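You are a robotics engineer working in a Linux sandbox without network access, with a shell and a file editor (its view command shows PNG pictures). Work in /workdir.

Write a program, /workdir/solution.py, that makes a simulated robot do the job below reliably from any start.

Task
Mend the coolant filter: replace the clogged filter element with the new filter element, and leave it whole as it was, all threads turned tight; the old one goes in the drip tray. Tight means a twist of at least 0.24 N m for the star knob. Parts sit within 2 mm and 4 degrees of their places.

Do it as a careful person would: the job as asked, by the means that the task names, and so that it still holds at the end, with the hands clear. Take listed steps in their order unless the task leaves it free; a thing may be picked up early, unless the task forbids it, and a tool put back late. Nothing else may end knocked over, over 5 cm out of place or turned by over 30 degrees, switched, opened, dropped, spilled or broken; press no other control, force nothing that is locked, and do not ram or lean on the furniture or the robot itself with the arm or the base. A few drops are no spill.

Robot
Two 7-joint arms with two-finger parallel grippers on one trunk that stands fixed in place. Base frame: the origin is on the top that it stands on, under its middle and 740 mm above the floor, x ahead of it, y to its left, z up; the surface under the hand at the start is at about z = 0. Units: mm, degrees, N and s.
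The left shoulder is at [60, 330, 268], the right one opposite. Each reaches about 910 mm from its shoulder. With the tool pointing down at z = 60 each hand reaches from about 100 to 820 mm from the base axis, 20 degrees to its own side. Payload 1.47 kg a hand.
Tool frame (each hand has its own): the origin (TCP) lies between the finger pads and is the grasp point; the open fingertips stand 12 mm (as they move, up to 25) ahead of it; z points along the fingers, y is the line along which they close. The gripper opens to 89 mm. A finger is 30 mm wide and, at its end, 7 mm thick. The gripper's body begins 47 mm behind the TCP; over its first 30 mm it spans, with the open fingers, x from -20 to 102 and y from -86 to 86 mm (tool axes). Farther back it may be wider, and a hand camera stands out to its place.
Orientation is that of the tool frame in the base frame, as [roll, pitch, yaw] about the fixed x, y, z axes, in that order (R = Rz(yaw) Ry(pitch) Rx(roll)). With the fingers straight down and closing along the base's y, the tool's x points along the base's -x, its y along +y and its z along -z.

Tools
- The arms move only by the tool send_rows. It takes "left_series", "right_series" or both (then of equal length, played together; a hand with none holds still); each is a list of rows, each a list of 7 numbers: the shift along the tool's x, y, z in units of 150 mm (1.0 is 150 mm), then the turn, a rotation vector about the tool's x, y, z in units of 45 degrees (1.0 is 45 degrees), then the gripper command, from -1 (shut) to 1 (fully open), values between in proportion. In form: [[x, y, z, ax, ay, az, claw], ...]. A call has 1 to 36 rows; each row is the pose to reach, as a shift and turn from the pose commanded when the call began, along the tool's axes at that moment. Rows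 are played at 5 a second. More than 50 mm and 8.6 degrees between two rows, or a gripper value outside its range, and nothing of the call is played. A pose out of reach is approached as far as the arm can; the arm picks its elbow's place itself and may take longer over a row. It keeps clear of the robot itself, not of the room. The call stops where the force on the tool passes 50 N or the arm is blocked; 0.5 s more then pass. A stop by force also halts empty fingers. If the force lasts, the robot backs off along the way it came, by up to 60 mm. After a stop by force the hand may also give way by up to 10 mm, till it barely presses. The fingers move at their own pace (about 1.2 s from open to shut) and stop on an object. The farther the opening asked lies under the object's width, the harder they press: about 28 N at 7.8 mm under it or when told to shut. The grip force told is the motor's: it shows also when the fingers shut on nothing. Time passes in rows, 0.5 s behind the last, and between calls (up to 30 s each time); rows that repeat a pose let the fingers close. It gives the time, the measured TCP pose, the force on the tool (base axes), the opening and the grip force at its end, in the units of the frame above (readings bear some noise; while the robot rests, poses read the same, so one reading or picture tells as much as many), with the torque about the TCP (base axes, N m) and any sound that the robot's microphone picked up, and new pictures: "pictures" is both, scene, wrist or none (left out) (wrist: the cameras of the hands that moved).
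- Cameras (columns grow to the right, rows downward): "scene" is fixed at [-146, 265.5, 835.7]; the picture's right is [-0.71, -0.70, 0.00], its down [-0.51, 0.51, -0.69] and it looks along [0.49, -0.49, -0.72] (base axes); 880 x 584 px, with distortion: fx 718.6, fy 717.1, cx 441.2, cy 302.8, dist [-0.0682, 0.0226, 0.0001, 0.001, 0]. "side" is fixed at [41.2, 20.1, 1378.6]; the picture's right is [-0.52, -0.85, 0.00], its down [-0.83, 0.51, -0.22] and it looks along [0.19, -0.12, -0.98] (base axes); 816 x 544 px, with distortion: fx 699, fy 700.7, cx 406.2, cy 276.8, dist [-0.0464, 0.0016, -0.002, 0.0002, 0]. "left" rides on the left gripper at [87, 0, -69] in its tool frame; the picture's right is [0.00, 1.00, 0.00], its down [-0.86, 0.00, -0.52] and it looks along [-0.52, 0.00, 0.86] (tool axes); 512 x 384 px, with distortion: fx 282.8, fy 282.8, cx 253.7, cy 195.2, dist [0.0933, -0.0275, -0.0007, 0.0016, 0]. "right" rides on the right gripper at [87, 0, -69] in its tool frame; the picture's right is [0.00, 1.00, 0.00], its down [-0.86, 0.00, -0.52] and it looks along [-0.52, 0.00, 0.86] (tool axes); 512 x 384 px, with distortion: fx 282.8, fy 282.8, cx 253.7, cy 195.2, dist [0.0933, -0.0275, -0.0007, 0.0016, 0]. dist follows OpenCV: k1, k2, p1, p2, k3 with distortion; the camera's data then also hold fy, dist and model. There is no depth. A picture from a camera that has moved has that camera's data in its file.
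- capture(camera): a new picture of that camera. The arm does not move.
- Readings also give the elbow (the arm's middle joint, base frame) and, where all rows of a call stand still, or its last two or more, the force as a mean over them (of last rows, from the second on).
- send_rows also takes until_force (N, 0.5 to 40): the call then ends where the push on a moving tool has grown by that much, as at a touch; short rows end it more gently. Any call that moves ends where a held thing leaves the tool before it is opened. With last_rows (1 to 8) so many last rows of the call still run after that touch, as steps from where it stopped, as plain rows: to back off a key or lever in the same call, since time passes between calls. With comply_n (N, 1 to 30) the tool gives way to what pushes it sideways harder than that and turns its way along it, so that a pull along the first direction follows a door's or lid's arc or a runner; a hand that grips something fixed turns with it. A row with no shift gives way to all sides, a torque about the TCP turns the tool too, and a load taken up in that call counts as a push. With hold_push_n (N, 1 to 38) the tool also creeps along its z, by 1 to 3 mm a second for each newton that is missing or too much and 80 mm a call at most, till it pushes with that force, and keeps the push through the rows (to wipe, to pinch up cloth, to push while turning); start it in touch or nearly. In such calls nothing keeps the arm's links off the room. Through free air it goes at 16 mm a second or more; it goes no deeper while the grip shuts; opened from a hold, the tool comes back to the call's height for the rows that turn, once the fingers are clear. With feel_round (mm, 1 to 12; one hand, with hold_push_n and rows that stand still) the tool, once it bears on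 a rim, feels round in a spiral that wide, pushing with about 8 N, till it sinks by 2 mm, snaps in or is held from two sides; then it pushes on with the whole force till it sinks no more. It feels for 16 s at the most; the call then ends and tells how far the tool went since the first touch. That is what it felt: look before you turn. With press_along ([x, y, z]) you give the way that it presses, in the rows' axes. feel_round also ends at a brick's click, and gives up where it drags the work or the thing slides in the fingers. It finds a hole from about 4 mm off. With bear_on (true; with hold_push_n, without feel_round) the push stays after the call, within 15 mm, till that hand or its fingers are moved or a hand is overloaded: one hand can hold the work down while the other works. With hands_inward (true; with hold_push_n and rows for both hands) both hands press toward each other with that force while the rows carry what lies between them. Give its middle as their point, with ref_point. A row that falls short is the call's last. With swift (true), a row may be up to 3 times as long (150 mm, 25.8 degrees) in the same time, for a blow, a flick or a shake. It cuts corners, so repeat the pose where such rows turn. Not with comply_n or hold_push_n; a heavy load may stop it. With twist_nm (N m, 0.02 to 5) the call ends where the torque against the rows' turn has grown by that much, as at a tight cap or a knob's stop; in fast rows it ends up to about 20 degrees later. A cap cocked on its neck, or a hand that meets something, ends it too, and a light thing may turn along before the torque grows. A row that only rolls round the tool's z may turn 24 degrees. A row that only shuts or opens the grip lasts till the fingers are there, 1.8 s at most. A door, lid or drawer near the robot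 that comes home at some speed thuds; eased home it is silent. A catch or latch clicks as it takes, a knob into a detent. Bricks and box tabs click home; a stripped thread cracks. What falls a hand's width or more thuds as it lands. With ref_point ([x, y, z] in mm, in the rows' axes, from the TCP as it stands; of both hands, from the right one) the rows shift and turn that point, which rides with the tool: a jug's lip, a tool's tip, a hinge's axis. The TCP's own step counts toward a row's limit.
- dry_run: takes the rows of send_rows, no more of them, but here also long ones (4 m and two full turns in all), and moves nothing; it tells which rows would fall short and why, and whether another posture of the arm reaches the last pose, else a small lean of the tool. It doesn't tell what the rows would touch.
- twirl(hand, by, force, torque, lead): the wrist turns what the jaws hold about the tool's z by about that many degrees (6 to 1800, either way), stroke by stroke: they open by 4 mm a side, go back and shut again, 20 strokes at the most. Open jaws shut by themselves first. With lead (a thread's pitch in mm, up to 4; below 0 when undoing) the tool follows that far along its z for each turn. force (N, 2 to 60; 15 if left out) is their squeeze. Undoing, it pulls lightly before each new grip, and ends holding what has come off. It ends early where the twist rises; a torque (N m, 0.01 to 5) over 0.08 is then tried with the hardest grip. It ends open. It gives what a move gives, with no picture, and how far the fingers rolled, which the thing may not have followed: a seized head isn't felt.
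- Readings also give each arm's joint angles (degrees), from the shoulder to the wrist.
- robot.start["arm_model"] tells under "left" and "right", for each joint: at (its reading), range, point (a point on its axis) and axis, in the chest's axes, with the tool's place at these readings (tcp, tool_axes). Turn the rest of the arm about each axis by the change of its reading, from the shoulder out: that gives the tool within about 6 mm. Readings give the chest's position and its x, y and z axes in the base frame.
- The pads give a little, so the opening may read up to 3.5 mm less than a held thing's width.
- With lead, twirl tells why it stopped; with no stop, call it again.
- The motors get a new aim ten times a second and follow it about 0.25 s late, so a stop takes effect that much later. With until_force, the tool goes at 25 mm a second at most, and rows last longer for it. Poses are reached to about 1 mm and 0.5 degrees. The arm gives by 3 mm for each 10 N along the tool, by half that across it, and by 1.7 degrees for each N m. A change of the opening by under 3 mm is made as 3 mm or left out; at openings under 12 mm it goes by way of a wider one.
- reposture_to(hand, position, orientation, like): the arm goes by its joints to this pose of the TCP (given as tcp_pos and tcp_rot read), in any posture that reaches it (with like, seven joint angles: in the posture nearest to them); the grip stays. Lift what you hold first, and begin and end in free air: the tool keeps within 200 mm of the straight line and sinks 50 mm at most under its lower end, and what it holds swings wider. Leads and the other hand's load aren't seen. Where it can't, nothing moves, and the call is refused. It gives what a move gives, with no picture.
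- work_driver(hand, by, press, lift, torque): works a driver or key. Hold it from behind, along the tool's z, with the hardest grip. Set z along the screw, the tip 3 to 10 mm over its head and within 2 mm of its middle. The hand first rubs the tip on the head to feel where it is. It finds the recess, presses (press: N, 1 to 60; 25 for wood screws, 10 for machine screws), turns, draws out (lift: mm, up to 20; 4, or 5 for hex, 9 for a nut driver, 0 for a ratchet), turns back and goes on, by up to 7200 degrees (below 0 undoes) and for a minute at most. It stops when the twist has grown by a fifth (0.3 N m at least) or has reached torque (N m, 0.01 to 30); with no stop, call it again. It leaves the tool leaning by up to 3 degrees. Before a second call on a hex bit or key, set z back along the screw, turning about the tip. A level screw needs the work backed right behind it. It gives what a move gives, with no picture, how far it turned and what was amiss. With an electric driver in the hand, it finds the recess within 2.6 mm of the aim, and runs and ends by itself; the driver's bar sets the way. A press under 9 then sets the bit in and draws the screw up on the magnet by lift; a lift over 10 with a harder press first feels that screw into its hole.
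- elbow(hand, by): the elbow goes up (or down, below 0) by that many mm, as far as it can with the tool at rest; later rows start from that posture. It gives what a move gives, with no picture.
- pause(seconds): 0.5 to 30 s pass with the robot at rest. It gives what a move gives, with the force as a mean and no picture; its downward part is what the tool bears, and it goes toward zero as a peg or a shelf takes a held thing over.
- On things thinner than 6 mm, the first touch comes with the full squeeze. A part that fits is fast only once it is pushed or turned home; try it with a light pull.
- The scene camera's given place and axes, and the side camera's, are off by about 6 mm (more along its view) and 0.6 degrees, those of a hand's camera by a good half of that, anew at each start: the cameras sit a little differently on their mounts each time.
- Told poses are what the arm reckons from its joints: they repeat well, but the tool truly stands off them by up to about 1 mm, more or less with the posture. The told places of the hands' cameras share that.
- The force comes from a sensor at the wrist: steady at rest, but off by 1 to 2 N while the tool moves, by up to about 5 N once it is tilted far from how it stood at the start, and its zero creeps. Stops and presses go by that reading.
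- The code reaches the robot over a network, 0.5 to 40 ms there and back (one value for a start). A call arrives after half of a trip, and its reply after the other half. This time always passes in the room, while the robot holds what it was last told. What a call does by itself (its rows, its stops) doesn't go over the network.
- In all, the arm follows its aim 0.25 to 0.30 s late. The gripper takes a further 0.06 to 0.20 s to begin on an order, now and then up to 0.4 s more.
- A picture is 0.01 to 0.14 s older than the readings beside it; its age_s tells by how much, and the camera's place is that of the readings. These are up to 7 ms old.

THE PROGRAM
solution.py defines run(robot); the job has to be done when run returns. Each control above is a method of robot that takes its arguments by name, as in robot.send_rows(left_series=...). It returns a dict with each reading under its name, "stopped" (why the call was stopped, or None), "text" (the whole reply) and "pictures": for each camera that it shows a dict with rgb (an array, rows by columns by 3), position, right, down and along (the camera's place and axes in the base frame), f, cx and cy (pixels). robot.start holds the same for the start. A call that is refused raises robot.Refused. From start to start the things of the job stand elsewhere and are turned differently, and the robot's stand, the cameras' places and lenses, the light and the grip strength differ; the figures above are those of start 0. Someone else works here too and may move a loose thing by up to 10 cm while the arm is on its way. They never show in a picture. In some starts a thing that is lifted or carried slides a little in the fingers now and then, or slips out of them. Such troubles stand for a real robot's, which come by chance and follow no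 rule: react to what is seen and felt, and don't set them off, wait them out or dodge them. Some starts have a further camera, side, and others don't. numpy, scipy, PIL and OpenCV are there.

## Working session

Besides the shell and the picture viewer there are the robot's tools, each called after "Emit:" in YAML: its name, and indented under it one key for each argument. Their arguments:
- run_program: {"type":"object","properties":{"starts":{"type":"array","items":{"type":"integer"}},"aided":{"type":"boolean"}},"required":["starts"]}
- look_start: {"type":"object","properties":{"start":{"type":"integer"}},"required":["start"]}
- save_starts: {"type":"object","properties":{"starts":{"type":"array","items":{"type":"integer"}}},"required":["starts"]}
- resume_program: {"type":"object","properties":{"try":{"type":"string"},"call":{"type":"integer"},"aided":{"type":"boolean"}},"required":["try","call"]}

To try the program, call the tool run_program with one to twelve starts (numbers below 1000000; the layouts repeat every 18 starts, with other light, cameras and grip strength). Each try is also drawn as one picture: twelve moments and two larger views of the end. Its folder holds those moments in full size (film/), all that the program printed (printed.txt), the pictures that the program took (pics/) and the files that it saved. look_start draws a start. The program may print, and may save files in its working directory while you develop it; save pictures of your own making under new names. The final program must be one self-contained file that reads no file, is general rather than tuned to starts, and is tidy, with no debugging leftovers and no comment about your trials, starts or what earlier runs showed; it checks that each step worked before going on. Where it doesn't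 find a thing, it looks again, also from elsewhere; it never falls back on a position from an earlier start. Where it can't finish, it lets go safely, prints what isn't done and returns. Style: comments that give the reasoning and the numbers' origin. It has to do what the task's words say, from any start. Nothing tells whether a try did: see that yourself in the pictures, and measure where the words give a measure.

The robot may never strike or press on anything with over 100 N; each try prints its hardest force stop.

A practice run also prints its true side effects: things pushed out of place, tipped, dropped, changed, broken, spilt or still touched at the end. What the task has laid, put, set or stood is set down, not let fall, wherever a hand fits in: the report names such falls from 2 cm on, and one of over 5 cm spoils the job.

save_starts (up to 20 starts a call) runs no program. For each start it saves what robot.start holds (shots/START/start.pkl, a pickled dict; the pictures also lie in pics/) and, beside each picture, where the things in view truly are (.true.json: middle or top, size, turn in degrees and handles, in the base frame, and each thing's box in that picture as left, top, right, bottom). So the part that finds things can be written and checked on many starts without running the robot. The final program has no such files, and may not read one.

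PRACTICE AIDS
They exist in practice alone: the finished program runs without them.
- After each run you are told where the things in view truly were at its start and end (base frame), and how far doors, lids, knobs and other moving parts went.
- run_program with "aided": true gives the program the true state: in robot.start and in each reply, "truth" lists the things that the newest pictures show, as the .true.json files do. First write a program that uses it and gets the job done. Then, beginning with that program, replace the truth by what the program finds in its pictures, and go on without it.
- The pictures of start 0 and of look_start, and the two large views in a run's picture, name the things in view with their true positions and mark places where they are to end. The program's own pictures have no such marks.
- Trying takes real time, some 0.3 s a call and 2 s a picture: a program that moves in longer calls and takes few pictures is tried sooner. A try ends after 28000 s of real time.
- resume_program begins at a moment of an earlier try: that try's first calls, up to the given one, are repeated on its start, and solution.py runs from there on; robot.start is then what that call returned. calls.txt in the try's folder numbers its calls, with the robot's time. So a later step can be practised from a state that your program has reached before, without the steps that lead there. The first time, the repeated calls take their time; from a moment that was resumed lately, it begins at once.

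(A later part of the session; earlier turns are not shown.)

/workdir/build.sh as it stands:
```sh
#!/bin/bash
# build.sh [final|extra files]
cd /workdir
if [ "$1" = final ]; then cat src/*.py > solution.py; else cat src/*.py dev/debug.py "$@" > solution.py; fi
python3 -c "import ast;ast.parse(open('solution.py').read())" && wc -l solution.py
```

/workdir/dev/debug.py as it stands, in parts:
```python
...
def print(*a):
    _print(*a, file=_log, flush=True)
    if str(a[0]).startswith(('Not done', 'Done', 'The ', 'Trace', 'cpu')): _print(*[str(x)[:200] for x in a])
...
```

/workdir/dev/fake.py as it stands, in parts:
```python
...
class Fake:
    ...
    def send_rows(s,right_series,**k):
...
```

Emit:
run_program:
  starts: [2244,2263,2282,2301,2320,2339,2358,2377,2396,2415,2434,2453]

```text
start 2244: the program ran to its end; ended at 958 s after 522 calls; force stops 0; side effects: none; picture: runs/050_start2244/film.png
truly, at the start (base frame, mm): new filter element middle [236.0, -122.0, 28.0], turned -60.0 degrees; filter housing middle [230.0, 40.0, 71.0], turned -90.0 degrees; star knob middle [230.0, 40.0, 132.0], turned -90.0 degrees; tray top [549.0, -333.0, 4.0], turned -119.0 degrees; leaflet middle [483.0, 60.0, 133.0], turned -85.0 degrees; drip tray middle [549.0, -333.0, 15.0], turned -119.0 degrees
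truly, at the end (base frame, mm): new filter element middle [230.0, 40.0, 64.0], turned -60.0 degrees; filter housing middle [230.0, 40.0, 71.0], turned 180.0 degrees; star knob middle [230.0, 40.0, 132.0], turned -3.0 degrees; clogged filter element middle [556.0, -331.0, 32.0], turned 145.0 degrees; tray top [549.0, -333.0, 4.0], turned -119.0 degrees; leaflet middle [483.0, 60.0, 133.0], turned -85.0 degrees
Finding the things
Taking the star knob off
Taking the sealing collar off
Taking the filter housing off
Taking the pressure plate off
Putting the clogged element in the tray
Fitting the new element
Fitting the pressure plate
Fitting the filter housing
  Trying again, because the filter housing slipped out.
Fitting the sealing collar
Screwing the star knob tight
Done: the new element is in, the knob is tight and the clogged element is in the tray.

start 2263: the program ran to its end; ended at 825 s after 444 calls; force stops 0; side effects: none; picture: runs/050_start2263/film.png
truly, at the start (base frame, mm): new filter element middle [222.0, 52.0, 28.0], turned 164.0 degrees; filter housing middle [130.0, 140.0, 71.0], turned -90.0 degrees; sealing collar middle [130.0, 140.0, 116.0], turned -90.0 degrees; star knob middle [130.0, 140.0, 132.0], turned -90.0 degrees; tray top [171.0, -114.0, 4.0], turned 116.0 degrees; leaflet middle [502.0, 93.0, 133.0], turned -88.0 degrees; drip tray middle [171.0, -114.0, 15.0], turned 116.0 degrees
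truly, at the end (base frame, mm): new filter element middle [130.0, 140.0, 64.0], turned -176.0 degrees; filter housing middle [130.0, 140.0, 71.0], turned -90.0 degrees; sealing collar middle [130.0, 140.0, 117.0], turned -70.0 degrees; star knob middle [130.0, 140.0, 132.0], turned -25.0 degrees; clogged filter element middle [173.0, -116.0, 32.0], turned -151.0 degrees; tray top [171.0, -114.0, 4.0], turned 116.0 degrees; drip tray middle [171.0, -114.0, 15.0], turned 116.0 degrees; leaflet middle [502.0, 93.0, 133.0], turned -88.0 degrees
Finding the things
Taking the star knob off
Taking the sealing collar off
Taking the filter housing off
Taking the pressure plate off
Putting the clogged element in the tray
Fitting the new element
Fitting the pressure plate
Fitting the filter housing
Fitting the sealing collar
Screwing the star knob tight
Done: the new element is in, the knob is tight and the clogged element is in the tray.

start 2282: the program ran to its end; ended at 1072 s after 682 calls; force stops 0; side effects: none; picture: runs/050_start2282/film.png
truly, at the start (base frame, mm): new filter element middle [132.0, -69.0, 28.0], turned 150.0 degrees; filter housing middle [80.0, 190.0, 71.0], turned -90.0 degrees; sealing collar middle [80.0, 190.0, 116.0], turned -90.0 degrees; star knob middle [80.0, 190.0, 132.0], turned -90.0 degrees; tray top [270.0, -286.0, 4.0], turned -69.0 degrees; drip tray middle [270.0, -286.0, 15.0], turned -69.0 degrees; leaflet middle [314.0, 316.0, 133.0], turned -87.0 degrees
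truly, at the end (base frame, mm): new filter element middle [80.0, 190.0, 64.0], turned 91.0 degrees; filter housing middle [80.0, 190.0, 71.0], turned 175.0 degrees; sealing collar middle [80.0, 190.0, 117.0], turned -112.0 degrees; star knob middle [80.0, 190.0, 132.0], turned -61.0 degrees; clogged filter element middle [276.0, -280.0, 32.0], turned -70.0 degrees; tray top [270.0, -286.0, 4.0], turned -69.0 degrees; leaflet middle [314.0, 316.0, 133.0], turned -87.0 degrees
Finding the things
Taking the star knob off
Taking the sealing collar off
Taking the filter housing off
  Trying again, because the filter housing may not stand as it should.
Taking the pressure plate off
Putting the clogged element in the tray
Fitting the new element
Fitting the pressure plate
Fitting the filter housing
Fitting the sealing collar
Screwing the star knob tight
Done: the new element is in, the knob is tight and the clogged element is in the tray.

start 2301: the program ran to its end; ended at 876 s after 490 calls; force stops 0; side effects: none; picture: runs/050_start2301/film.png
truly, at the start (base frame, mm): new filter element middle [200.0, -134.0, 28.0], turned -22.0 degrees; filter housing middle [180.0, -10.0, 71.0], turned -90.0 degrees; sealing collar middle [180.0, -10.0, 116.0], turned -90.0 degrees; star knob middle [180.0, -10.0, 132.0], turned -90.0 degrees; tray top [472.0, -241.0, 4.0], turned -136.0 degrees; leaflet middle [491.0, 124.0, 133.0], turned -86.0 degrees; drip tray middle [472.0, -241.0, 15.0], turned -136.0 degrees
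truly, at the end (base frame, mm): new filter element middle [180.0, -10.0, 64.0], turned -22.0 degrees; filter housing middle [180.0, -10.0, 71.0], turned -90.0 degrees; star knob middle [180.0, -10.0, 132.0], turned -69.0 degrees; clogged filter element middle [470.0, -241.0, 32.0], turned 170.0 degrees; tray top [472.0, -241.0, 4.0], turned -136.0 degrees; leaflet middle [491.0, 124.0, 133.0], turned -86.0 degrees; drip tray middle [472.0, -241.0, 15.0], turned -136.0 degrees
Finding the things
Taking the star knob off
Taking the sealing collar off
Taking the filter housing off
Taking the pressure plate off
Putting the clogged element in the tray
Fitting the new element
Fitting the pressure plate
Fitting the filter housing
Fitting the sealing collar
  Trying again, because the sealing collar does not stand as it did.
Screwing the star knob tight
Done: the new element is in, the knob is tight and the clogged element is in the tray.

start 2320: the program ran to its end; ended at 826 s after 450 calls; force stops 0; side effects: none; picture: runs/050_start2320/film.png
truly, at the start (base frame, mm): new filter element middle [210.0, -85.0, 28.0], turned -175.0 degrees; filter housing middle [180.0, 40.0, 71.0], turned -90.0 degrees; sealing collar middle [180.0, 40.0, 116.0], turned -90.0 degrees; star knob middle [180.0, 40.0, 132.0], turned -90.0 degrees; tray top [396.0, -367.0, 4.0], turned -67.0 degrees; drip tray middle [396.0, -367.0, 15.0], turned -67.0 degrees; leaflet middle [482.0, 87.0, 133.0], turned -86.0 degrees
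truly, at the end (base frame, mm): new filter element middle [180.0, 40.0, 64.0], turned -155.0 degrees; filter housing middle [180.0, 40.0, 71.0], turned -108.0 degrees; sealing collar middle [180.0, 40.0, 117.0], turned -89.0 degrees; star knob middle [180.0, 40.0, 132.0], turned -26.0 degrees; clogged filter element middle [390.0, -377.0, 32.0], turned -171.0 degrees; tray top [396.0, -368.0, 4.0], turned -67.0 degrees; leaflet middle [482.0, 87.0, 133.0], turned -86.0 degrees
Finding the things
Taking the star knob off
Taking the sealing collar off
Taking the filter housing off
Taking the pressure plate off
Putting the clogged element in the tray
Fitting the new element
Fitting the pressure plate
Fitting the filter housing
Fitting the sealing collar
Screwing the star knob tight
Done: the new element is in, the knob is tight and the clogged element is in the tray.

start 2339: the program ran to its end; ended at 847 s after 459 calls; force stops 0; side effects: none; picture: runs/050_start2339/film.png
truly, at the start (base frame, mm): new filter element middle [230.0, -129.0, 28.0], turned 137.0 degrees; filter housing middle [276.0, -233.0, 71.0], turned -45.0 degrees; sealing collar middle [276.0, -233.0, 116.0], turned -45.0 degrees; star knob middle [276.0, -233.0, 132.0], turned -45.0 degrees; tray top [735.0, -401.0, 4.0], turned -47.0 degrees; leaflet middle [412.0, -35.0, 133.0], turned -41.0 degrees
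truly, at the end (base frame, mm): new filter element middle [276.0, -233.0, 64.0], turned 77.0 degrees; filter housing middle [276.0, -233.0, 71.0], turned -54.0 degrees; sealing collar middle [276.0, -233.0, 117.0], turned -56.0 degrees; star knob middle [276.0, -233.0, 132.0], turned -25.0 degrees; clogged filter element middle [732.0, -399.0, 32.0], turned 32.0 degrees; tray top [735.0, -401.0, 4.0], turned -47.0 degrees; leaflet middle [412.0, -35.0, 133.0], turned -41.0 degrees
Finding the things
Taking the star knob off
Taking the sealing collar off
Taking the filter housing off
Taking the pressure plate off
  Trying again, because the pressure plate slipped out.
Putting the clogged element in the tray
Fitting the new element
Fitting the pressure plate
  Trying again, because things keep being moved.
Fitting the filter housing
Fitting the sealing collar
Screwing the star knob tight
Done: the new element is in, the knob is tight and the clogged element is in the tray.

start 2358: the program ran to its end; ended at 817 s after 444 calls; force stops 0; side effects: none; picture: runs/050_start2358/film.png
truly, at the start (base frame, mm): new filter element middle [221.0, -162.0, 28.0], turned 152.0 degrees; filter housing middle [180.0, -10.0, 71.0], turned -90.0 degrees; sealing collar middle [180.0, -10.0, 116.0], turned -90.0 degrees; star knob middle [180.0, -10.0, 132.0], turned -90.0 degrees; tray top [481.0, -351.0, 4.0], turned -94.0 degrees; leaflet middle [499.0, -16.0, 133.0], turned -80.0 degrees; drip tray middle [481.0, -351.0, 15.0], turned -94.0 degrees
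truly, at the end (base frame, mm): new filter element middle [180.0, -10.0, 64.0], turned -168.0 degrees; filter housing middle [180.0, -10.0, 71.0], turned -90.0 degrees; sealing collar middle [180.0, -10.0, 117.0], turned -110.0 degrees; star knob middle [180.0, -10.0, 132.0], turned -68.0 degrees; tray top [481.0, -351.0, 4.0], turned -94.0 degrees; leaflet middle [499.0, -16.0, 133.0], turned -80.0 degrees
Finding the things
Taking the star knob off
Taking the sealing collar off
Taking the filter housing off
Taking the pressure plate off
Putting the clogged element in the tray
Fitting the new element
Fitting the pressure plate
Fitting the filter housing
Fitting the sealing collar
Screwing the star knob tight
Done: the new element is in, the knob is tight and the clogged element is in the tray.

start 2377: the program ran to its end; ended at 854 s after 456 calls; force stops 0; side effects: none; picture: runs/050_start2377/film.png
truly, at the start (base frame, mm): new filter element middle [152.0, 147.0, 28.0], turned 66.0 degrees; filter housing middle [230.0, 140.0, 71.0], turned -90.0 degrees; star knob middle [230.0, 140.0, 132.0], turned -90.0 degrees; tray top [457.0, -250.0, 4.0], turned -90.0 degrees; leaflet middle [475.0, 221.0, 133.0], turned -81.0 degrees; drip tray middle [457.0, -250.0, 15.0], turned -90.0 degrees
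truly, at the end (base frame, mm): new filter element middle [230.0, 140.0, 64.0], turned -34.0 degrees; filter housing middle [230.0, 140.0, 71.0], turned -100.0 degrees; star knob middle [230.0, 140.0, 132.0], turned -26.0 degrees; clogged filter element middle [464.0, -246.0, 32.0], turned -90.0 degrees; tray top [457.0, -250.0, 4.0], turned -90.0 degrees; leaflet middle [475.0, 221.0, 133.0], turned -81.0 degrees
Finding the things
Taking the star knob off
Taking the sealing collar off
Taking the filter housing off
Taking the pressure plate off
Putting the clogged element in the tray
Fitting the new element
Fitting the pressure plate
Fitting the filter housing
Fitting the sealing collar
Screwing the star knob tight
Done: the new element is in, the knob is tight and the clogged element is in the tray.

start 2396: the program ran to its end; ended at 898 s after 485 calls; force stops 0; side effects: none; picture: runs/050_start2396/film.png
truly, at the start (base frame, mm): new filter element middle [366.0, 119.0, 28.0], turned -142.0 degrees; filter housing middle [230.0, 140.0, 71.0], turned -90.0 degrees; sealing collar middle [230.0, 140.0, 116.0], turned -90.0 degrees; star knob middle [230.0, 140.0, 132.0], turned -90.0 degrees; tray top [446.0, -247.0, 4.0], turned -102.0 degrees; leaflet middle [549.0, 215.0, 133.0], turned -91.0 degrees; drip tray middle [446.0, -247.0, 15.0], turned -102.0 degrees
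truly, at the end (base frame, mm): new filter element middle [230.0, 140.0, 64.0], turned -141.0 degrees; filter housing middle [230.0, 140.0, 71.0], turned -72.0 degrees; sealing collar middle [231.0, 140.0, 117.0], turned -102.0 degrees; star knob middle [230.0, 140.0, 132.0], turned -45.0 degrees; clogged filter element middle [457.0, -246.0, 32.0], turned -150.0 degrees; tray top [446.0, -247.0, 4.0], turned -102.0 degrees; leaflet middle [549.0, 215.0, 133.0], turned -91.0 degrees
Finding the things
Taking the star knob off
Taking the sealing collar off
Taking the filter housing off
Taking the pressure plate off
Putting the clogged element in the tray
Fitting the new element
Fitting the pressure plate
Fitting the filter housing
  Trying again, because the filter housing slipped out.
Fitting the sealing collar
Screwing the star knob tight
Done: the new element is in, the knob is tight and the clogged element is in the tray.

start 2415: the program ran to its end; ended at 847 s after 451 calls; force stops 0; side effects: none; picture: runs/050_start2415/film.png
truly, at the start (base frame, mm): new filter element middle [327.0, 100.0, 28.0], turned 120.0 degrees; filter housing middle [230.0, 140.0, 71.0], turned -90.0 degrees; sealing collar middle [230.0, 140.0, 116.0], turned -90.0 degrees; star knob middle [230.0, 140.0, 132.0], turned -90.0 degrees; tray top [612.0, -201.0, 4.0], turned -74.0 degrees; leaflet middle [559.0, 139.0, 133.0], turned -103.0 degrees; drip tray middle [612.0, -201.0, 15.0], turned -74.0 degrees
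truly, at the end (base frame, mm): new filter element middle [230.0, 140.0, 64.0], turned 179.0 degrees; filter housing middle [230.0, 140.0, 71.0], turned -80.0 degrees; sealing collar middle [230.0, 140.0, 117.0], turned -80.0 degrees; star knob middle [230.0, 140.0, 132.0], turned -25.0 degrees; clogged filter element middle [609.0, -201.0, 32.0], turned -110.0 degrees; tray top [612.0, -201.0, 4.0], turned -74.0 degrees; leaflet middle [559.0, 139.0, 133.0], turned -103.0 degrees
Finding the things
Taking the star knob off
Taking the sealing collar off
Taking the filter housing off
Taking the pressure plate off
Putting the clogged element in the tray
Fitting the new element
Fitting the pressure plate
Fitting the filter housing
Fitting the sealing collar
Screwing the star knob tight
Done: the new element is in, the knob is tight and the clogged element is in the tray.

start 2434: the program ran to its end; ended at 852 s after 474 calls; force stops 0; side effects: none; picture: runs/050_start2434/film.png
truly, at the start (base frame, mm): new filter element middle [337.0, 109.0, 28.0], turned -145.0 degrees; filter housing middle [180.0, 190.0, 71.0], turned -90.0 degrees; sealing collar middle [180.0, 190.0, 116.0], turned -90.0 degrees; star knob middle [180.0, 190.0, 132.0], turned -90.0 degrees; tray top [444.0, -237.0, 4.0], turned -93.0 degrees; leaflet middle [516.0, 246.0, 133.0], turned -85.0 degrees
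truly, at the end (base frame, mm): new filter element middle [180.0, 190.0, 64.0], turned -103.0 degrees; filter housing middle [180.0, 190.0, 71.0], turned -80.0 degrees; sealing collar middle [180.0, 190.0, 117.0], turned -70.0 degrees; star knob middle [180.0, 190.0, 132.0], turned -10.0 degrees; clogged filter element middle [445.0, -238.0, 32.0], turned -170.0 degrees; tray top [444.0, -237.0, 4.0], turned -93.0 degrees; leaflet middle [516.0, 246.0, 133.0], turned -85.0 degrees
Finding the things
Taking the star knob off
Taking the sealing collar off
  Trying again, because the sealing collar slipped out.
Taking the filter housing off
Taking the pressure plate off
Putting the clogged element in the tray
Fitting the new element
Fitting the pressure plate
Fitting the filter housing
Fitting the sealing collar
Screwing the star knob tight
Done: the new element is in, the knob is tight and the clogged element is in the tray.

start 2453: the program ran to its end; ended at 965 s after 528 calls; force stops 1, the hardest at 50 N; side effects: none; picture: runs/050_start2453/film.png
truly, at the start (base frame, mm): new filter element middle [229.0, 2.0, 28.0], turned 141.0 degrees; filter housing middle [230.0, 140.0, 71.0], turned -90.0 degrees; sealing collar middle [230.0, 140.0, 116.0], turned -90.0 degrees; star knob middle [230.0, 140.0, 132.0], turned -90.0 degrees; tray top [449.0, -217.0, 4.0], turned -121.0 degrees; leaflet middle [493.0, 123.0, 133.0], turned -90.0 degrees; drip tray middle [449.0, -217.0, 15.0], turned -121.0 degrees
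truly, at the end (base frame, mm): new filter element middle [230.0, 140.0, 64.0], turned 160.0 degrees; filter housing middle [230.0, 140.0, 71.0], turned -90.0 degrees; sealing collar middle [230.0, 140.0, 117.0], turned -91.0 degrees; star knob middle [230.0, 140.0, 132.0], turned 34.0 degrees; clogged filter element middle [453.0, -220.0, 32.0], turned 170.0 degrees; tray top [449.0, -217.0, 4.0], turned -121.0 degrees; leaflet middle [493.0, 123.0, 133.0], turned -90.0 degrees
Finding the things
Taking the star knob off
  Trying again, because the star knob slipped out.
Taking the sealing collar off
Taking the filter housing off
Taking the pressure plate off
Putting the clogged element in the tray
Fitting the new element
Fitting the pressure plate
Fitting the filter housing
Fitting the sealing collar
Screwing the star knob tight
  Trying again, because the star knob may not stand as it should.
  Trying again, because the star knob may not stand as it should.
Done: the new element is in, the knob is tight and the clogged element is in the tray.
```

View /workdir/runs/050_start2453/film.png

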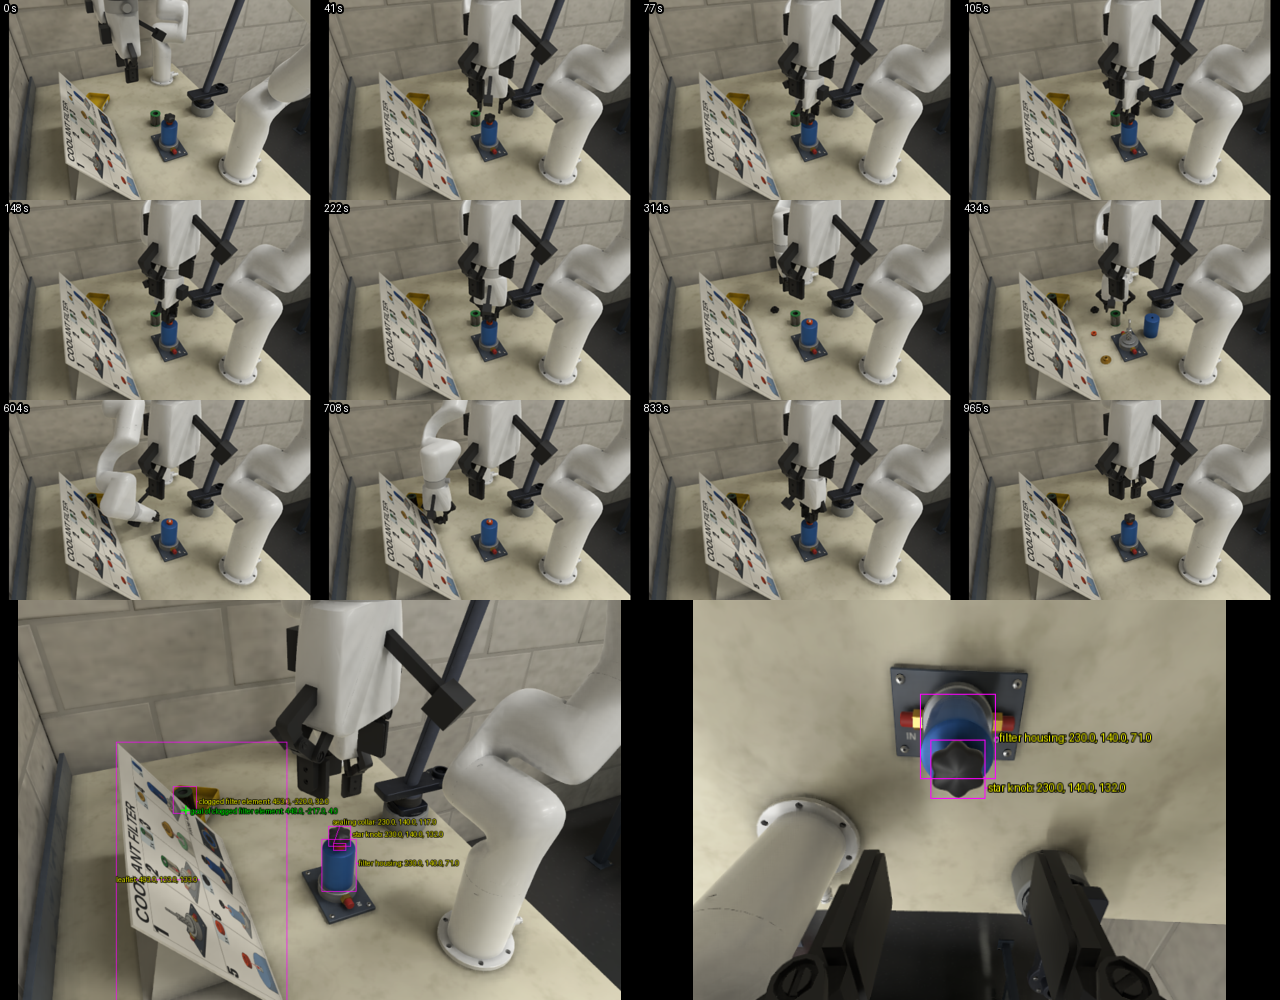

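```bash
cd /workdir; ls runs/050_start2453 runs/050_start2358; ls runs/050_start2358/pics | tr '\n' ' '; echo; head -5 runs/050_start2453/calls.txt; grep -n -i -E "force|stop" runs/050_start2453/calls.txt | head -20
```

```text
runs/050_start2358:
calls.txt
film
film.png
pics
printed.txt
solution.py

runs/050_start2453:
calls.txt
film
film.png
pics
printed.txt
solution.py
000_left.json 000_left.png 000_right.json 000_right.png 000_scene.json 000_scene.png 000_side.json 000_side.png 004_right.json 004_right.png 007_right.json 007_right.png 009_right.json 009_right.png 012_right.json 012_right.png 014_right.json 014_right.png 017_right.json 017_right.png 019_right.json 019_right.png 024_right.json 024_right.png 160_right.json 160_right.png 169_right.json 169_right.png 178_right.json 178_right.png 187_right.json 187_right.png 194_right.json 194_right.png 203_right.json 203_right.png 212_right.json 212_right.png 220_right.json 220_right.png 233_right.json 233_right.png 238_right.json 238_right.png 244_right.json 244_right.png 246_right.json 246_right.png 265_right.json 265_right.png 268_right.json 268_right.png 270_right.json 270_right.png 291_right.json 291_right.png 294_right.json 294_right.png 296_right.json 296_right.png 312_right.json 312_right.png 315_right.json 315_right.png 317_right.json 317_right.png 333_right.json 333_right.png 336_right.json 336_right.png 338_right.json 338_right.png 494_right.json 494_right.png 
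1 5.0 s reposture_to
2 7.5 s reposture_to
3 9.7 s reposture_to
4 15.1 s reposture_to
5 15.8 s send_rows
```

```bash
cd /workdir; python3 - <<'E'
from PIL import Image
d='runs/050_start2358/'
ims=[Image.open(d+'pics/%s_right.png'%n).convert('RGB') for n in ('238','244')]
f=Image.open(d+'film.png').convert('RGB').crop((0,600,640,1000)).resize((614,384))
W=Image.new('RGB',(512*2+614,384))
for i,m in enumerate(ims+[f]): W.paste(m,(512*i,0))
W.save('v/check2358.png')
E
sed -n 385,420p runs/050_start2453/calls.txt | tr '\n' ';'
```

```text
385 700.8 s send_rows;386 702.3 s send_rows;387 703.6 s send_rows;388 704.8 s send_rows;389 706.5 s reposture_to;390 707.7 s reposture_to;391 708.7 s reposture_to;392 710.5 s reposture_to;393 712.6 s send_rows;394 715.1 s send_rows;395 717.0 s send_rows;396 718.2 s send_rows;397 719.3 s send_rows;398 723.9 s send_rows;399 724.6 s send_rows;400 726.0 s send_rows;401 730.5 s send_rows;402 732.1 s send_rows;403 736.6 s send_rows;404 737.4 s send_rows;405 738.7 s send_rows;406 743.3 s send_rows;407 745.0 s send_rows;408 749.6 s send_rows;409 750.3 s send_rows;410 751.7 s send_rows;411 756.4 s send_rows;412 758.0 s send_rows;413 762.7 s send_rows;414 763.5 s send_rows;415 764.8 s send_rows;416 769.4 s send_rows;417 770.9 s send_rows;418 775.5 s send_rows;419 776.2 s send_rows;420 777.6 s send_rows;
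```

View /workdir/v/check2358.png

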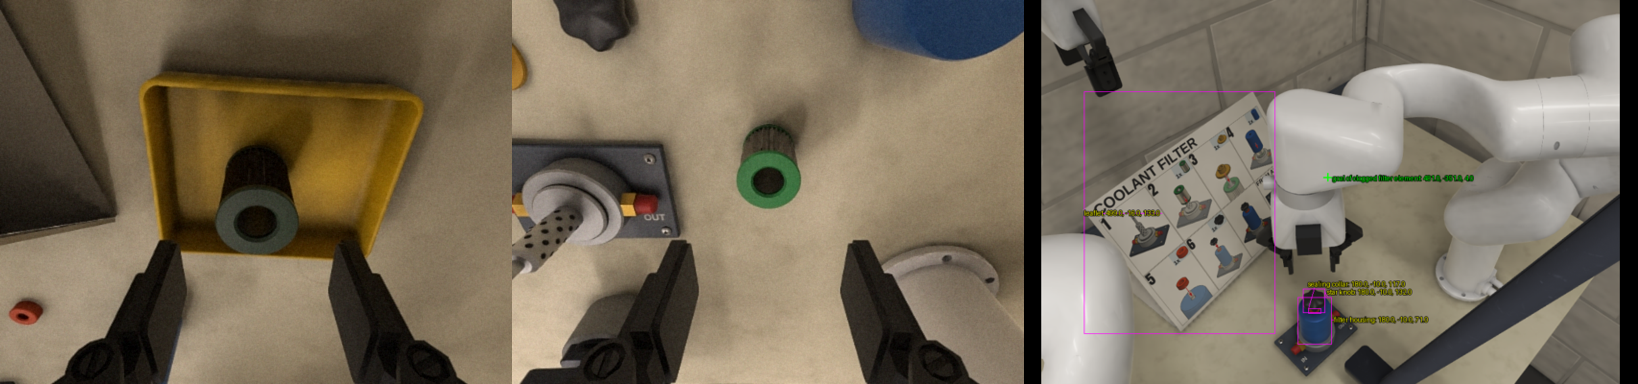

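```bash
cd /workdir; cat dev/debug.py; ./build.sh
```

```text
# ======== development logging only
import functools, traceback, time as _time
np.set_printoptions(precision=1, suppress=True, linewidth=200)
_G = {'depth': 0, 'job': None}
_print, _log = print, open('log.txt', 'w')
def print(*a):
    _print(*a, file=_log, flush=True)
    if str(a[0]).startswith(('Not done', 'Done', 'The ', 'Trace', 'cpu')): _print(*[str(x)[:200] for x in a])
def _fmt(v):
    if isinstance(v, Part): return v.name.split()[-1].upper() if v not in (OLD, NEW) else ('OLD' if v is OLD else 'NEW')
    if isinstance(v, Place):
        return 'P(%.1f %.1f %.1f y%.0f t%.1f)' % (*v.pos, v.yaw, np.degrees(np.arccos(min(1, abs(v.rot[2, 2])))))
    if isinstance(v, (View, Arm)): return ''
    if isinstance(v, (float, np.floating)): return '%.2f' % v
    if isinstance(v, np.ndarray) and v.size > 4: return '..'
    if isinstance(v, (tuple, list)): return '(' + ' '.join(_fmt(x) for x in v[:4]) + ')' if len(v) < 7 else '..'
    return str(v)[:90]
def _truth(only=None):
    r = _G['job'].arm.readings
    return ' '.join('%s%s/%s/%s' % (t['name'].replace('filter ', '')[:9], [int(c) for c in t['centre']], int(t['yaw']), t.get('tilt')) for t in r.get('truth', []) if 'centre' in t and 'leaf' not in t['name'] and (only is None or only(t)))
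def _trace(cls, name, before=False, extra=None):
    if not hasattr(cls, name): return
    f = getattr(cls, name)
    @functools.wraps(f)
    def g(self, *a, **k):
        if isinstance(self, Job): _G['job'] = self
        pad = ' ' * _G['depth']
        if before: print(pad + '>', name, *[_fmt(x) for x in a], 'call', _G.get('n', 0))
        _G['depth'] += 1
        try: r = f(self, *a, **k)
        except Exception as e:
            print(pad + '!', name, type(e).__name__, str(e)[:150]); raise
        finally: _G['depth'] -= 1
        if not before or extra: print(pad + name, *[_fmt(x) for x in a], '=', _fmt(r), extra(self, r, a) if extra else '')
        return r
    setattr(cls, name, g)
_call = Arm.call
def _logged(self, control, **k):
    _G['n'] = _G.get('n', 0) + 1
    try: r = _call(self, control, **k)
    except self.robot.Refused as e:
        print('   REFUSED', control, str(e)[:200]); raise
    if 'tw' in _G: _G['tw'].append(float(self.reading('torque')[2]))
    x = [l for l in self.readings['text'].split('\n') if not l.startswith(('left_', 'right_', 'chest', 'time_s', 'right joints', 'left joints', 'stopped', 'truth', 'head pan', 'stops so far')) and 'picture' not in l]
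    for t in self.readings.get('truth', []) if k.get('pictures') else []:
        if 'centre' in t and 'leaf' not in t['name']:
            old = _G.setdefault('seen', {}).get(t['name'])
            held = self.load and np.linalg.norm(self.tool.pos - t['centre']) < 60
            _G['seen'][t['name']] = None if held else np.array(t['centre'])
            if not held and (old is None or np.linalg.norm(old - t['centre']) > 3): print('      SEEN' if old is None else '      MOVED', t['name'], t['centre'], 'tilt', t.get('tilt'), old)
    if r or x or control == 'twirl' or control == 'elbow' or 'hold_push_n' in k:
        print(' ' * _G['depth'] + '#%d' % _G['n'], control, 't%.0f' % self.readings['time_s'], _fmt(self.tool), 'op', self.opening, 'F', self.reading('wrist_force'), (r or '').replace('(right hand): the force on the tool changed by as much as was asked', 'TOUCH').split('; the commanded')[0][:150], str(x)[:200] if x else '', self.joints.round().astype(int) if control in ('twirl', 'elbow') else '')
    return r
Arm.call = _logged
for n in ('pick', 'park', 'discard', 'thread', 'unscrew', 'screw_on', 'tighten', 'start_thread'): _trace(Job, n, True)
_trace(Job, 'survey', True, lambda j, r, a: _fmt(j.room.filter) + _fmt(j.room.tray) + _fmt(j.places.get(NEW)) + _fmt(j.room.leaflet))
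_trace(Job, 'calibrate', True, lambda j, r, a: _fmt(j.room.filter) + str(j.mount.round(2).tolist()) + _fmt(j.places[KNOB]))
_KEY = {KNOB: 'knob', COLLAR: 'collar', HOUSING: 'housing', PLATE: 'pressure', OLD: 'clogged', NEW: 'new'}
_trace(Job, 'locate', True, lambda j, r, a: _fmt(j.places[a[0]]) + ' mid %s az %.0f TRUE ' % (j.places[a[0]].outward(a[0].middle), bearing(j.places[a[0]].rot[:, 2])) + _truth(lambda t: _KEY[a[0]] in t['name']))
_trace(Job, 'reach_for', False, lambda j, r, a: _fmt(j.places[a[0]]) + ' q' + str(j.arm.joints.round().astype(int)) + ' lean %.0f' % bearing(-j.arm.tool.rot[2, [2, 0]]))
_trace(Job, 'bring_over', False, lambda j, r, a: ' q' + str(j.arm.joints.round().astype(int)))
_trace(Job, 'seen_on_rod', False, lambda j, r, a: _fmt(j.places.get(a[1])))
for n in ('lower', 'let_go'): _trace(Job, n)
_fp = find_pose
def find_pose(views, part, xy, floor):
    import pickle
    r = _fp(views, part, xy, floor); j = _G['job']
    t = [t for t in j.arm.readings.get('truth', []) if _KEY[part] in t['name'] and 'centre' in t]
    _G['k'] = _G.get('k', 0) + 1
    pickle.dump(dict(views=[(dict(v.picture), v.hidden, v.darkness.astype(np.uint8)) for v in views], mount=j.mount, part=_fmt(part), xy=xy, truth=t, filter=(j.room.filter.pos, j.room.filter.rot), tray=(j.room.tray.pos, j.room.tray.rot)), open('pose%d.pkl' % _G['k'], 'wb'))
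    print('   find_pose', _G['k'], len(views), 'views', xy, _fmt(r), ('holes %.2f %.2f' % tuple(hole_contrast(views, p) for p in (r[1], r[1] * Place(2 * part.middle, turn([0, 180, 0]))))) if part is HOUSING and r[1] else '')
    return r
_ms = Job.measure
def _measure(self, view, part, guess, spread):
    r = _ms(self, view, part, guess, spread)
    if spread == 3: print('   lastlook', _fmt(part), 'match %.2f' % view.match(guess.outward(part.mark), part.colour)[0], 'shift', r and (r.xy - guess.xy))
    return r
Job.measure = _measure
_tg = Job.tighten
def _tighten(self):
    _G['tw'] = []
    try: return _tg(self)
    finally: print('   twists', [round(float(np.mean(_G['tw'][i:i + 6])), 2) for i in range(0, len(_G['tw']), 6)], _G['tw'][-6:], 'op', self.arm.opening); del _G['tw']
Job.tighten = _tighten
_st = Job.strokes
def _strokes(self, way, **k):
    for rolled, stopped in _st(self, way, **k):
        print('   stroke', _G['n'], 't%.0f' % self.arm.readings['time_s'], int(rolled), _fmt(self.arm.tool), 'op', self.arm.opening, 'F', self.arm.reading('wrist_force'), 'Tz', self.arm.reading('torque')[2], self.arm.joints.round().astype(int), (stopped or '')[:60])
        yield rolled, stopped
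Job.strokes = _strokes
_as = Arm.assume
def _assume_logged(self, q):
    _as(self, q)
    if self.load:
        low = (self.tool * self.load[1]).outward(self.load[0].solid)[:, 2].min()
        print('     carry t%.0f' % self.readings['time_s'], self.tool.xy.round(), 'foot %.0f' % low)
Arm.assume = _assume_logged
_run = run
def run(robot):
    t = _time.process_time()
    try: _run(robot)
    except Exception: traceback.print_exc(); print(traceback.format_exc()[-1500:])
    print('cpu', round(_time.process_time() - t))
1662 solution.py
```

Emit:
run_program:
  starts: [2453]

```text
start 2453: the program ran to its end; ended at 852 s after 458 calls; force stops 0; side effects: none; picture: runs/051_start2453/film.png
truly, at the start (base frame, mm): new filter element middle [229.0, 2.0, 28.0], turned 141.0 degrees; filter housing middle [230.0, 140.0, 71.0], turned -90.0 degrees; sealing collar middle [230.0, 140.0, 116.0], turned -90.0 degrees; star knob middle [230.0, 140.0, 132.0], turned -90.0 degrees; tray top [449.0, -217.0, 4.0], turned -121.0 degrees; leaflet middle [493.0, 123.0, 133.0], turned -90.0 degrees; drip tray middle [449.0, -217.0, 15.0], turned -121.0 degrees
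truly, at the end (base frame, mm): new filter element middle [230.0, 140.0, 64.0], turned 160.0 degrees; filter housing middle [230.0, 140.0, 71.0], turned -91.0 degrees; sealing collar middle [230.0, 140.0, 117.0], turned -90.0 degrees; star knob middle [230.0, 140.0, 132.0], turned -25.0 degrees; clogged filter element middle [452.0, -219.0, 32.0], turned 170.0 degrees; tray top [449.0, -217.0, 4.0], turned -121.0 degrees; leaflet middle [493.0, 123.0, 133.0], turned -90.0 degrees
Done: the new element is in, the knob is tight and the clogged element is in the tray.
cpu 25
```

```bash
cd /workdir; cat > solution.py <<'E'
def run(robot):
    s = robot.start
    for l in s["text"].split("\n"):
        if l.startswith(("stop", "time_s", "right_tcp", "right_wrist_force", "right_opening")): print(l[:260])
E
sed -n 318,392p runs/050_start2453/calls.txt | sed 's/ s send_rows/ S/; s/ s reposture_to/ R/; s/ s pause/ P/' | tr '\n' ';'; ls runs/050_start2453/pics | grep png | tail -32 | tr '\n' ' '
```

```text
318 585.4 S;319 587.4 S;320 589.2 S;321 590.4 S;322 591.9 S;323 593.9 R;324 595.7 R;325 597.4 R;326 598.1 S;327 601.1 S;328 603.8 S;329 605.1 S;330 606.9 S;331 607.8 S;332 611.6 R;333 612.3 S;334 615.5 R;335 616.2 S;336 621.6 R;337 622.4 S;338 623.7 R;339 624.5 S;340 626.6 R;341 627.4 S;342 629.7 R;343 630.4 S;344 632.6 R;345 633.4 S;346 635.4 S;347 636.7 S;348 639.1 R;349 640.3 S;350 641.0 S;351 643.6 S;352 644.9 S;353 646.1 S;354 647.6 S;355 649.2 R;356 650.2 R;357 651.3 R;358 652.5 R;359 653.2 S;360 656.8 S;361 659.6 S;362 660.7 S;363 662.9 S;364 663.8 S;365 667.3 R;366 668.0 S;367 671.2 R;368 671.9 S;369 677.4 R;370 678.1 S;371 679.6 R;372 680.3 S;373 682.7 R;374 683.5 S;375 685.9 R;376 686.6 S;377 688.6 R;378 689.4 S;379 692.2 S;380 693.6 S;381 697.0 R;382 697.7 S;383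 699.2 S;384 700.0 S;385 700.8 S;386 702.3 S;387 703.6 S;388 704.8 S;389 706.5 R;390 707.7 R;391 708.7 R;392 710.5 R;290_right.png 292_right.png 314_right.png 317_right.png 319_right.png 335_right.png 338_right.png 340_right.png 357_right.png 363_right.png 371_right.png 379_right.png 381_right.png 383_right.png 385_right.png 387_right.png 389_right.png 391_right.png 392_right.png 397_right.png 406_right.png 413_right.png 416_right.png 418_right.png 420_right.png 422_right.png 424_right.png 426_right.png 427_right.png 430_right.png 432_right.png 581_right.png 
```

Emit:
resume_program:
  try: "050_start2453"
  call: 392

```text
start 2453: the program ran to its end; ended at 711 s after 0 calls; force stops 0; side effects: cf knob is still touched; picture: runs/052_start2453/film.png
truly, at the start (base frame, mm): new filter element middle [229.0, 2.0, 28.0], turned 141.0 degrees; filter housing middle [230.0, 140.0, 71.0], turned -90.0 degrees; sealing collar middle [230.0, 140.0, 116.0], turned -90.0 degrees; star knob middle [230.0, 140.0, 132.0], turned -90.0 degrees; tray top [449.0, -217.0, 4.0], turned -121.0 degrees; leaflet middle [493.0, 123.0, 133.0], turned -90.0 degrees; drip tray middle [449.0, -217.0, 15.0], turned -121.0 degrees
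truly, at the end (base frame, mm): new filter element middle [230.0, 140.0, 64.0], turned 160.0 degrees; filter housing middle [230.0, 140.0, 71.0], turned -90.0 degrees; sealing collar middle [230.0, 140.0, 117.0], turned -90.0 degrees; star knob middle [230.0, 139.0, 169.0], turned -130.0 degrees; clogged filter element middle [453.0, -220.0, 32.0], turned 170.0 degrees; tray top [449.0, -217.0, 4.0], turned -121.0 degrees; leaflet middle [493.0, 123.0, 133.0], turned -90.0 degrees
time_s: 710.5
right_tcp_pos: [229.8, 138.5, 188.7]
right_tcp_rot: [180.0, -0.4, 79.7]
right_wrist_force: [0.2, 0.3, -0.3]
right_opening: 34.4
```

Emit:
resume_program:
  try: "050_start2453"
  call: 395

```text
start 2453: the program ran to its end; ended at 717 s after 0 calls; force stops 1, the hardest at 50 N; side effects: cf knob is still touched; picture: runs/053_start2453/film.png
truly, at the start (base frame, mm): new filter element middle [229.0, 2.0, 28.0], turned 141.0 degrees; filter housing middle [230.0, 140.0, 71.0], turned -90.0 degrees; sealing collar middle [230.0, 140.0, 116.0], turned -90.0 degrees; star knob middle [230.0, 140.0, 132.0], turned -90.0 degrees; tray top [449.0, -217.0, 4.0], turned -121.0 degrees; leaflet middle [493.0, 123.0, 133.0], turned -90.0 degrees; drip tray middle [449.0, -217.0, 15.0], turned -121.0 degrees
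truly, at the end (base frame, mm): filter housing middle [230.0, 140.0, 71.0], turned -90.0 degrees; sealing collar middle [230.0, 140.0, 117.0], turned -90.0 degrees; star knob middle [230.0, 140.0, 139.0], turned 170.0 degrees; clogged filter element middle [453.0, -220.0, 32.0], turned 170.0 degrees; tray top [449.0, -217.0, 4.0], turned -121.0 degrees; leaflet middle [493.0, 123.0, 133.0], turned -90.0 degrees; drip tray middle [449.0, -217.0, 15.0], turned -121.0 degrees
time_s: 717.0
right_tcp_pos: [227.9, 139.8, 160.3]
right_tcp_rot: [179.7, -0.1, 20.5]
right_wrist_force: [-4.3, 2.3, 2.8]
right_opening: 34.8
stops so far: 1, the hardest at 50 N
```

Emit:
resume_program:
  try: "050_start2453"
  call: 394

```text
start 2453: the program ran to its end; ended at 715 s after 0 calls; force stops 1, the hardest at 50 N; side effects: cf knob is still touched; picture: runs/054_start2453/film.png
truly, at the start (base frame, mm): new filter element middle [229.0, 2.0, 28.0], turned 141.0 degrees; filter housing middle [230.0, 140.0, 71.0], turned -90.0 degrees; sealing collar middle [230.0, 140.0, 116.0], turned -90.0 degrees; star knob middle [230.0, 140.0, 132.0], turned -90.0 degrees; tray top [449.0, -217.0, 4.0], turned -121.0 degrees; leaflet middle [493.0, 123.0, 133.0], turned -90.0 degrees; drip tray middle [449.0, -217.0, 15.0], turned -121.0 degrees
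truly, at the end (base frame, mm): filter housing middle [230.0, 140.0, 71.0], turned -90.0 degrees; sealing collar middle [230.0, 140.0, 117.0], turned -90.0 degrees; star knob middle [230.0, 140.0, 139.0], turned -130.0 degrees; clogged filter element middle [453.0, -220.0, 32.0], turned 170.0 degrees; tray top [449.0, -217.0, 4.0], turned -121.0 degrees; leaflet middle [493.0, 123.0, 133.0], turned -90.0 degrees; drip tray middle [449.0, -217.0, 15.0], turned -121.0 degrees
time_s: 715.1
right_tcp_pos: [229.2, 138.6, 160.6]
right_tcp_rot: [179.5, 0.1, 80.2]
right_wrist_force: [-1.4, 1.8, -0.4]
right_opening: 34.8
stops so far: 1, the hardest at 50 N
stopped in row 10 (right hand): the force on the tool passed its limit at 50 N (the readings are from after the stop); the commanded pose is now the measured one
```

Emit:
resume_program:
  try: "050_start2453"
  call: 393

```text
start 2453: the program ran to its end; ended at 713 s after 0 calls; force stops 0; side effects: cf knob is still touched; picture: runs/055_start2453/film.png
truly, at the start (base frame, mm): new filter element middle [229.0, 2.0, 28.0], turned 141.0 degrees; filter housing middle [230.0, 140.0, 71.0], turned -90.0 degrees; sealing collar middle [230.0, 140.0, 116.0], turned -90.0 degrees; star knob middle [230.0, 140.0, 132.0], turned -90.0 degrees; tray top [449.0, -217.0, 4.0], turned -121.0 degrees; leaflet middle [493.0, 123.0, 133.0], turned -90.0 degrees; drip tray middle [449.0, -217.0, 15.0], turned -121.0 degrees
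truly, at the end (base frame, mm): filter housing middle [230.0, 140.0, 71.0], turned -90.0 degrees; sealing collar middle [230.0, 140.0, 117.0], turned -90.0 degrees; star knob middle [229.0, 140.0, 152.0], turned -129.0 degrees; clogged filter element middle [453.0, -220.0, 32.0], turned 170.0 degrees; tray top [449.0, -217.0, 4.0], turned -121.0 degrees; leaflet middle [493.0, 123.0, 133.0], turned -90.0 degrees; drip tray middle [449.0, -217.0, 15.0], turned -121.0 degrees
time_s: 712.6
right_tcp_pos: [229.0, 139.8, 172.3]
right_tcp_rot: [180.0, -0.4, 80.2]
right_wrist_force: [0.0, 0.4, 0.0]
right_opening: 34.4
```

```bash
cd /workdir; cat > dev/mkprobe.sh <<'E'
#!/bin/bash
# mkprobe.sh dx dy pace "options"
cat > /workdir/solution.py <<P
import numpy as np
from scipy.spatial.transform import Rotation
def show(s):
    print(s["right_tcp_pos"], s["right_tcp_rot"], s["right_wrist_force"], s["right_torque"], s["right_opening"], str(s.get("stopped"))[:90])
def run(robot):
    s = robot.start
    R = Rotation.from_euler("xyz", s["right_tcp_rot"], True).as_matrix()
    def go(d, n, **k):
        d = np.array(d, float) @ R / 150
        r = robot.send_rows(right_series=[[*(d * i / n).tolist(), 0, 0, 0, -1] for i in range(1, n + 1)], **k); show(r); return r
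    go([$1, $2, -9], 4)
    go([0, 0, -7], int(7 / $3) + 1, $4)
P
E
chmod +x dev/mkprobe.sh; dev/mkprobe.sh 0 0 1.5 "until_force=3"
```

```text
(no output)
```

Emit:
resume_program:
  try: "050_start2453"
  call: 393

```text
start 2453: the program ran to its end; ended at 715 s after 2 calls; force stops 0; side effects: cf knob is still touched; picture: runs/056_start2453/film.png
truly, at the start (base frame, mm): new filter element middle [229.0, 2.0, 28.0], turned 141.0 degrees; filter housing middle [230.0, 140.0, 71.0], turned -90.0 degrees; sealing collar middle [230.0, 140.0, 116.0], turned -90.0 degrees; star knob middle [230.0, 140.0, 132.0], turned -90.0 degrees; tray top [449.0, -217.0, 4.0], turned -121.0 degrees; leaflet middle [493.0, 123.0, 133.0], turned -90.0 degrees; drip tray middle [449.0, -217.0, 15.0], turned -121.0 degrees
truly, at the end (base frame, mm): filter housing middle [230.0, 140.0, 71.0], turned -90.0 degrees; sealing collar middle [230.0, 140.0, 117.0], turned -90.0 degrees; star knob middle [230.0, 140.0, 139.0], turned -131.0 degrees; clogged filter element middle [453.0, -220.0, 32.0], turned 170.0 degrees; tray top [449.0, -217.0, 4.0], turned -121.0 degrees; leaflet middle [493.0, 123.0, 133.0], turned -90.0 degrees; drip tray middle [449.0, -217.0, 15.0], turned -121.0 degrees
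[228.6, 140.8, 163.4] [180.0, -0.4, 80.2] [-0.3, 0.6, 0.0] [-0.1, -0.04, 0.01] 34.4 None
[229.2, 139.1, 159.6] [179.5, 0.1, 80.1] [0.5, -2.8, -1.0] [-0.09, -0.12, 0.01] 34.8 stopped in row 4 (right hand): the force on the tool changed by as much as was asked; the
```

```bash
cd /workdir; dev/mkprobe.sh 0.3 -1.3 1.5 "until_force=3"
```

```text
(no output)
```

Emit:
resume_program:
  try: "050_start2453"
  call: 393

```text
start 2453: the program ran to its end; ended at 714 s after 2 calls; force stops 0; side effects: cf knob is still touched; picture: runs/057_start2453/film.png
truly, at the start (base frame, mm): new filter element middle [229.0, 2.0, 28.0], turned 141.0 degrees; filter housing middle [230.0, 140.0, 71.0], turned -90.0 degrees; sealing collar middle [230.0, 140.0, 116.0], turned -90.0 degrees; star knob middle [230.0, 140.0, 132.0], turned -90.0 degrees; tray top [449.0, -217.0, 4.0], turned -121.0 degrees; leaflet middle [493.0, 123.0, 133.0], turned -90.0 degrees; drip tray middle [449.0, -217.0, 15.0], turned -121.0 degrees
truly, at the end (base frame, mm): filter housing middle [230.0, 140.0, 71.0], turned -90.0 degrees; sealing collar middle [230.0, 140.0, 117.0], turned -90.0 degrees; star knob middle [230.0, 140.0, 140.0], turned -130.0 degrees; clogged filter element middle [453.0, -220.0, 32.0], turned 170.0 degrees; tray top [449.0, -217.0, 4.0], turned -121.0 degrees; leaflet middle [493.0, 123.0, 133.0], turned -90.0 degrees; drip tray middle [449.0, -217.0, 15.0], turned -121.0 degrees
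[228.9, 139.2, 163.6] [180.0, -0.5, 80.2] [-0.2, 0.6, -0.2] [-0.1, -0.03, 0.0] 34.4 None
[229.0, 139.1, 156.4] [180.0, -0.4, 80.2] [0.1, 0.9, 0.1] [-0.13, -0.03, 0.01] 34.4 None
```

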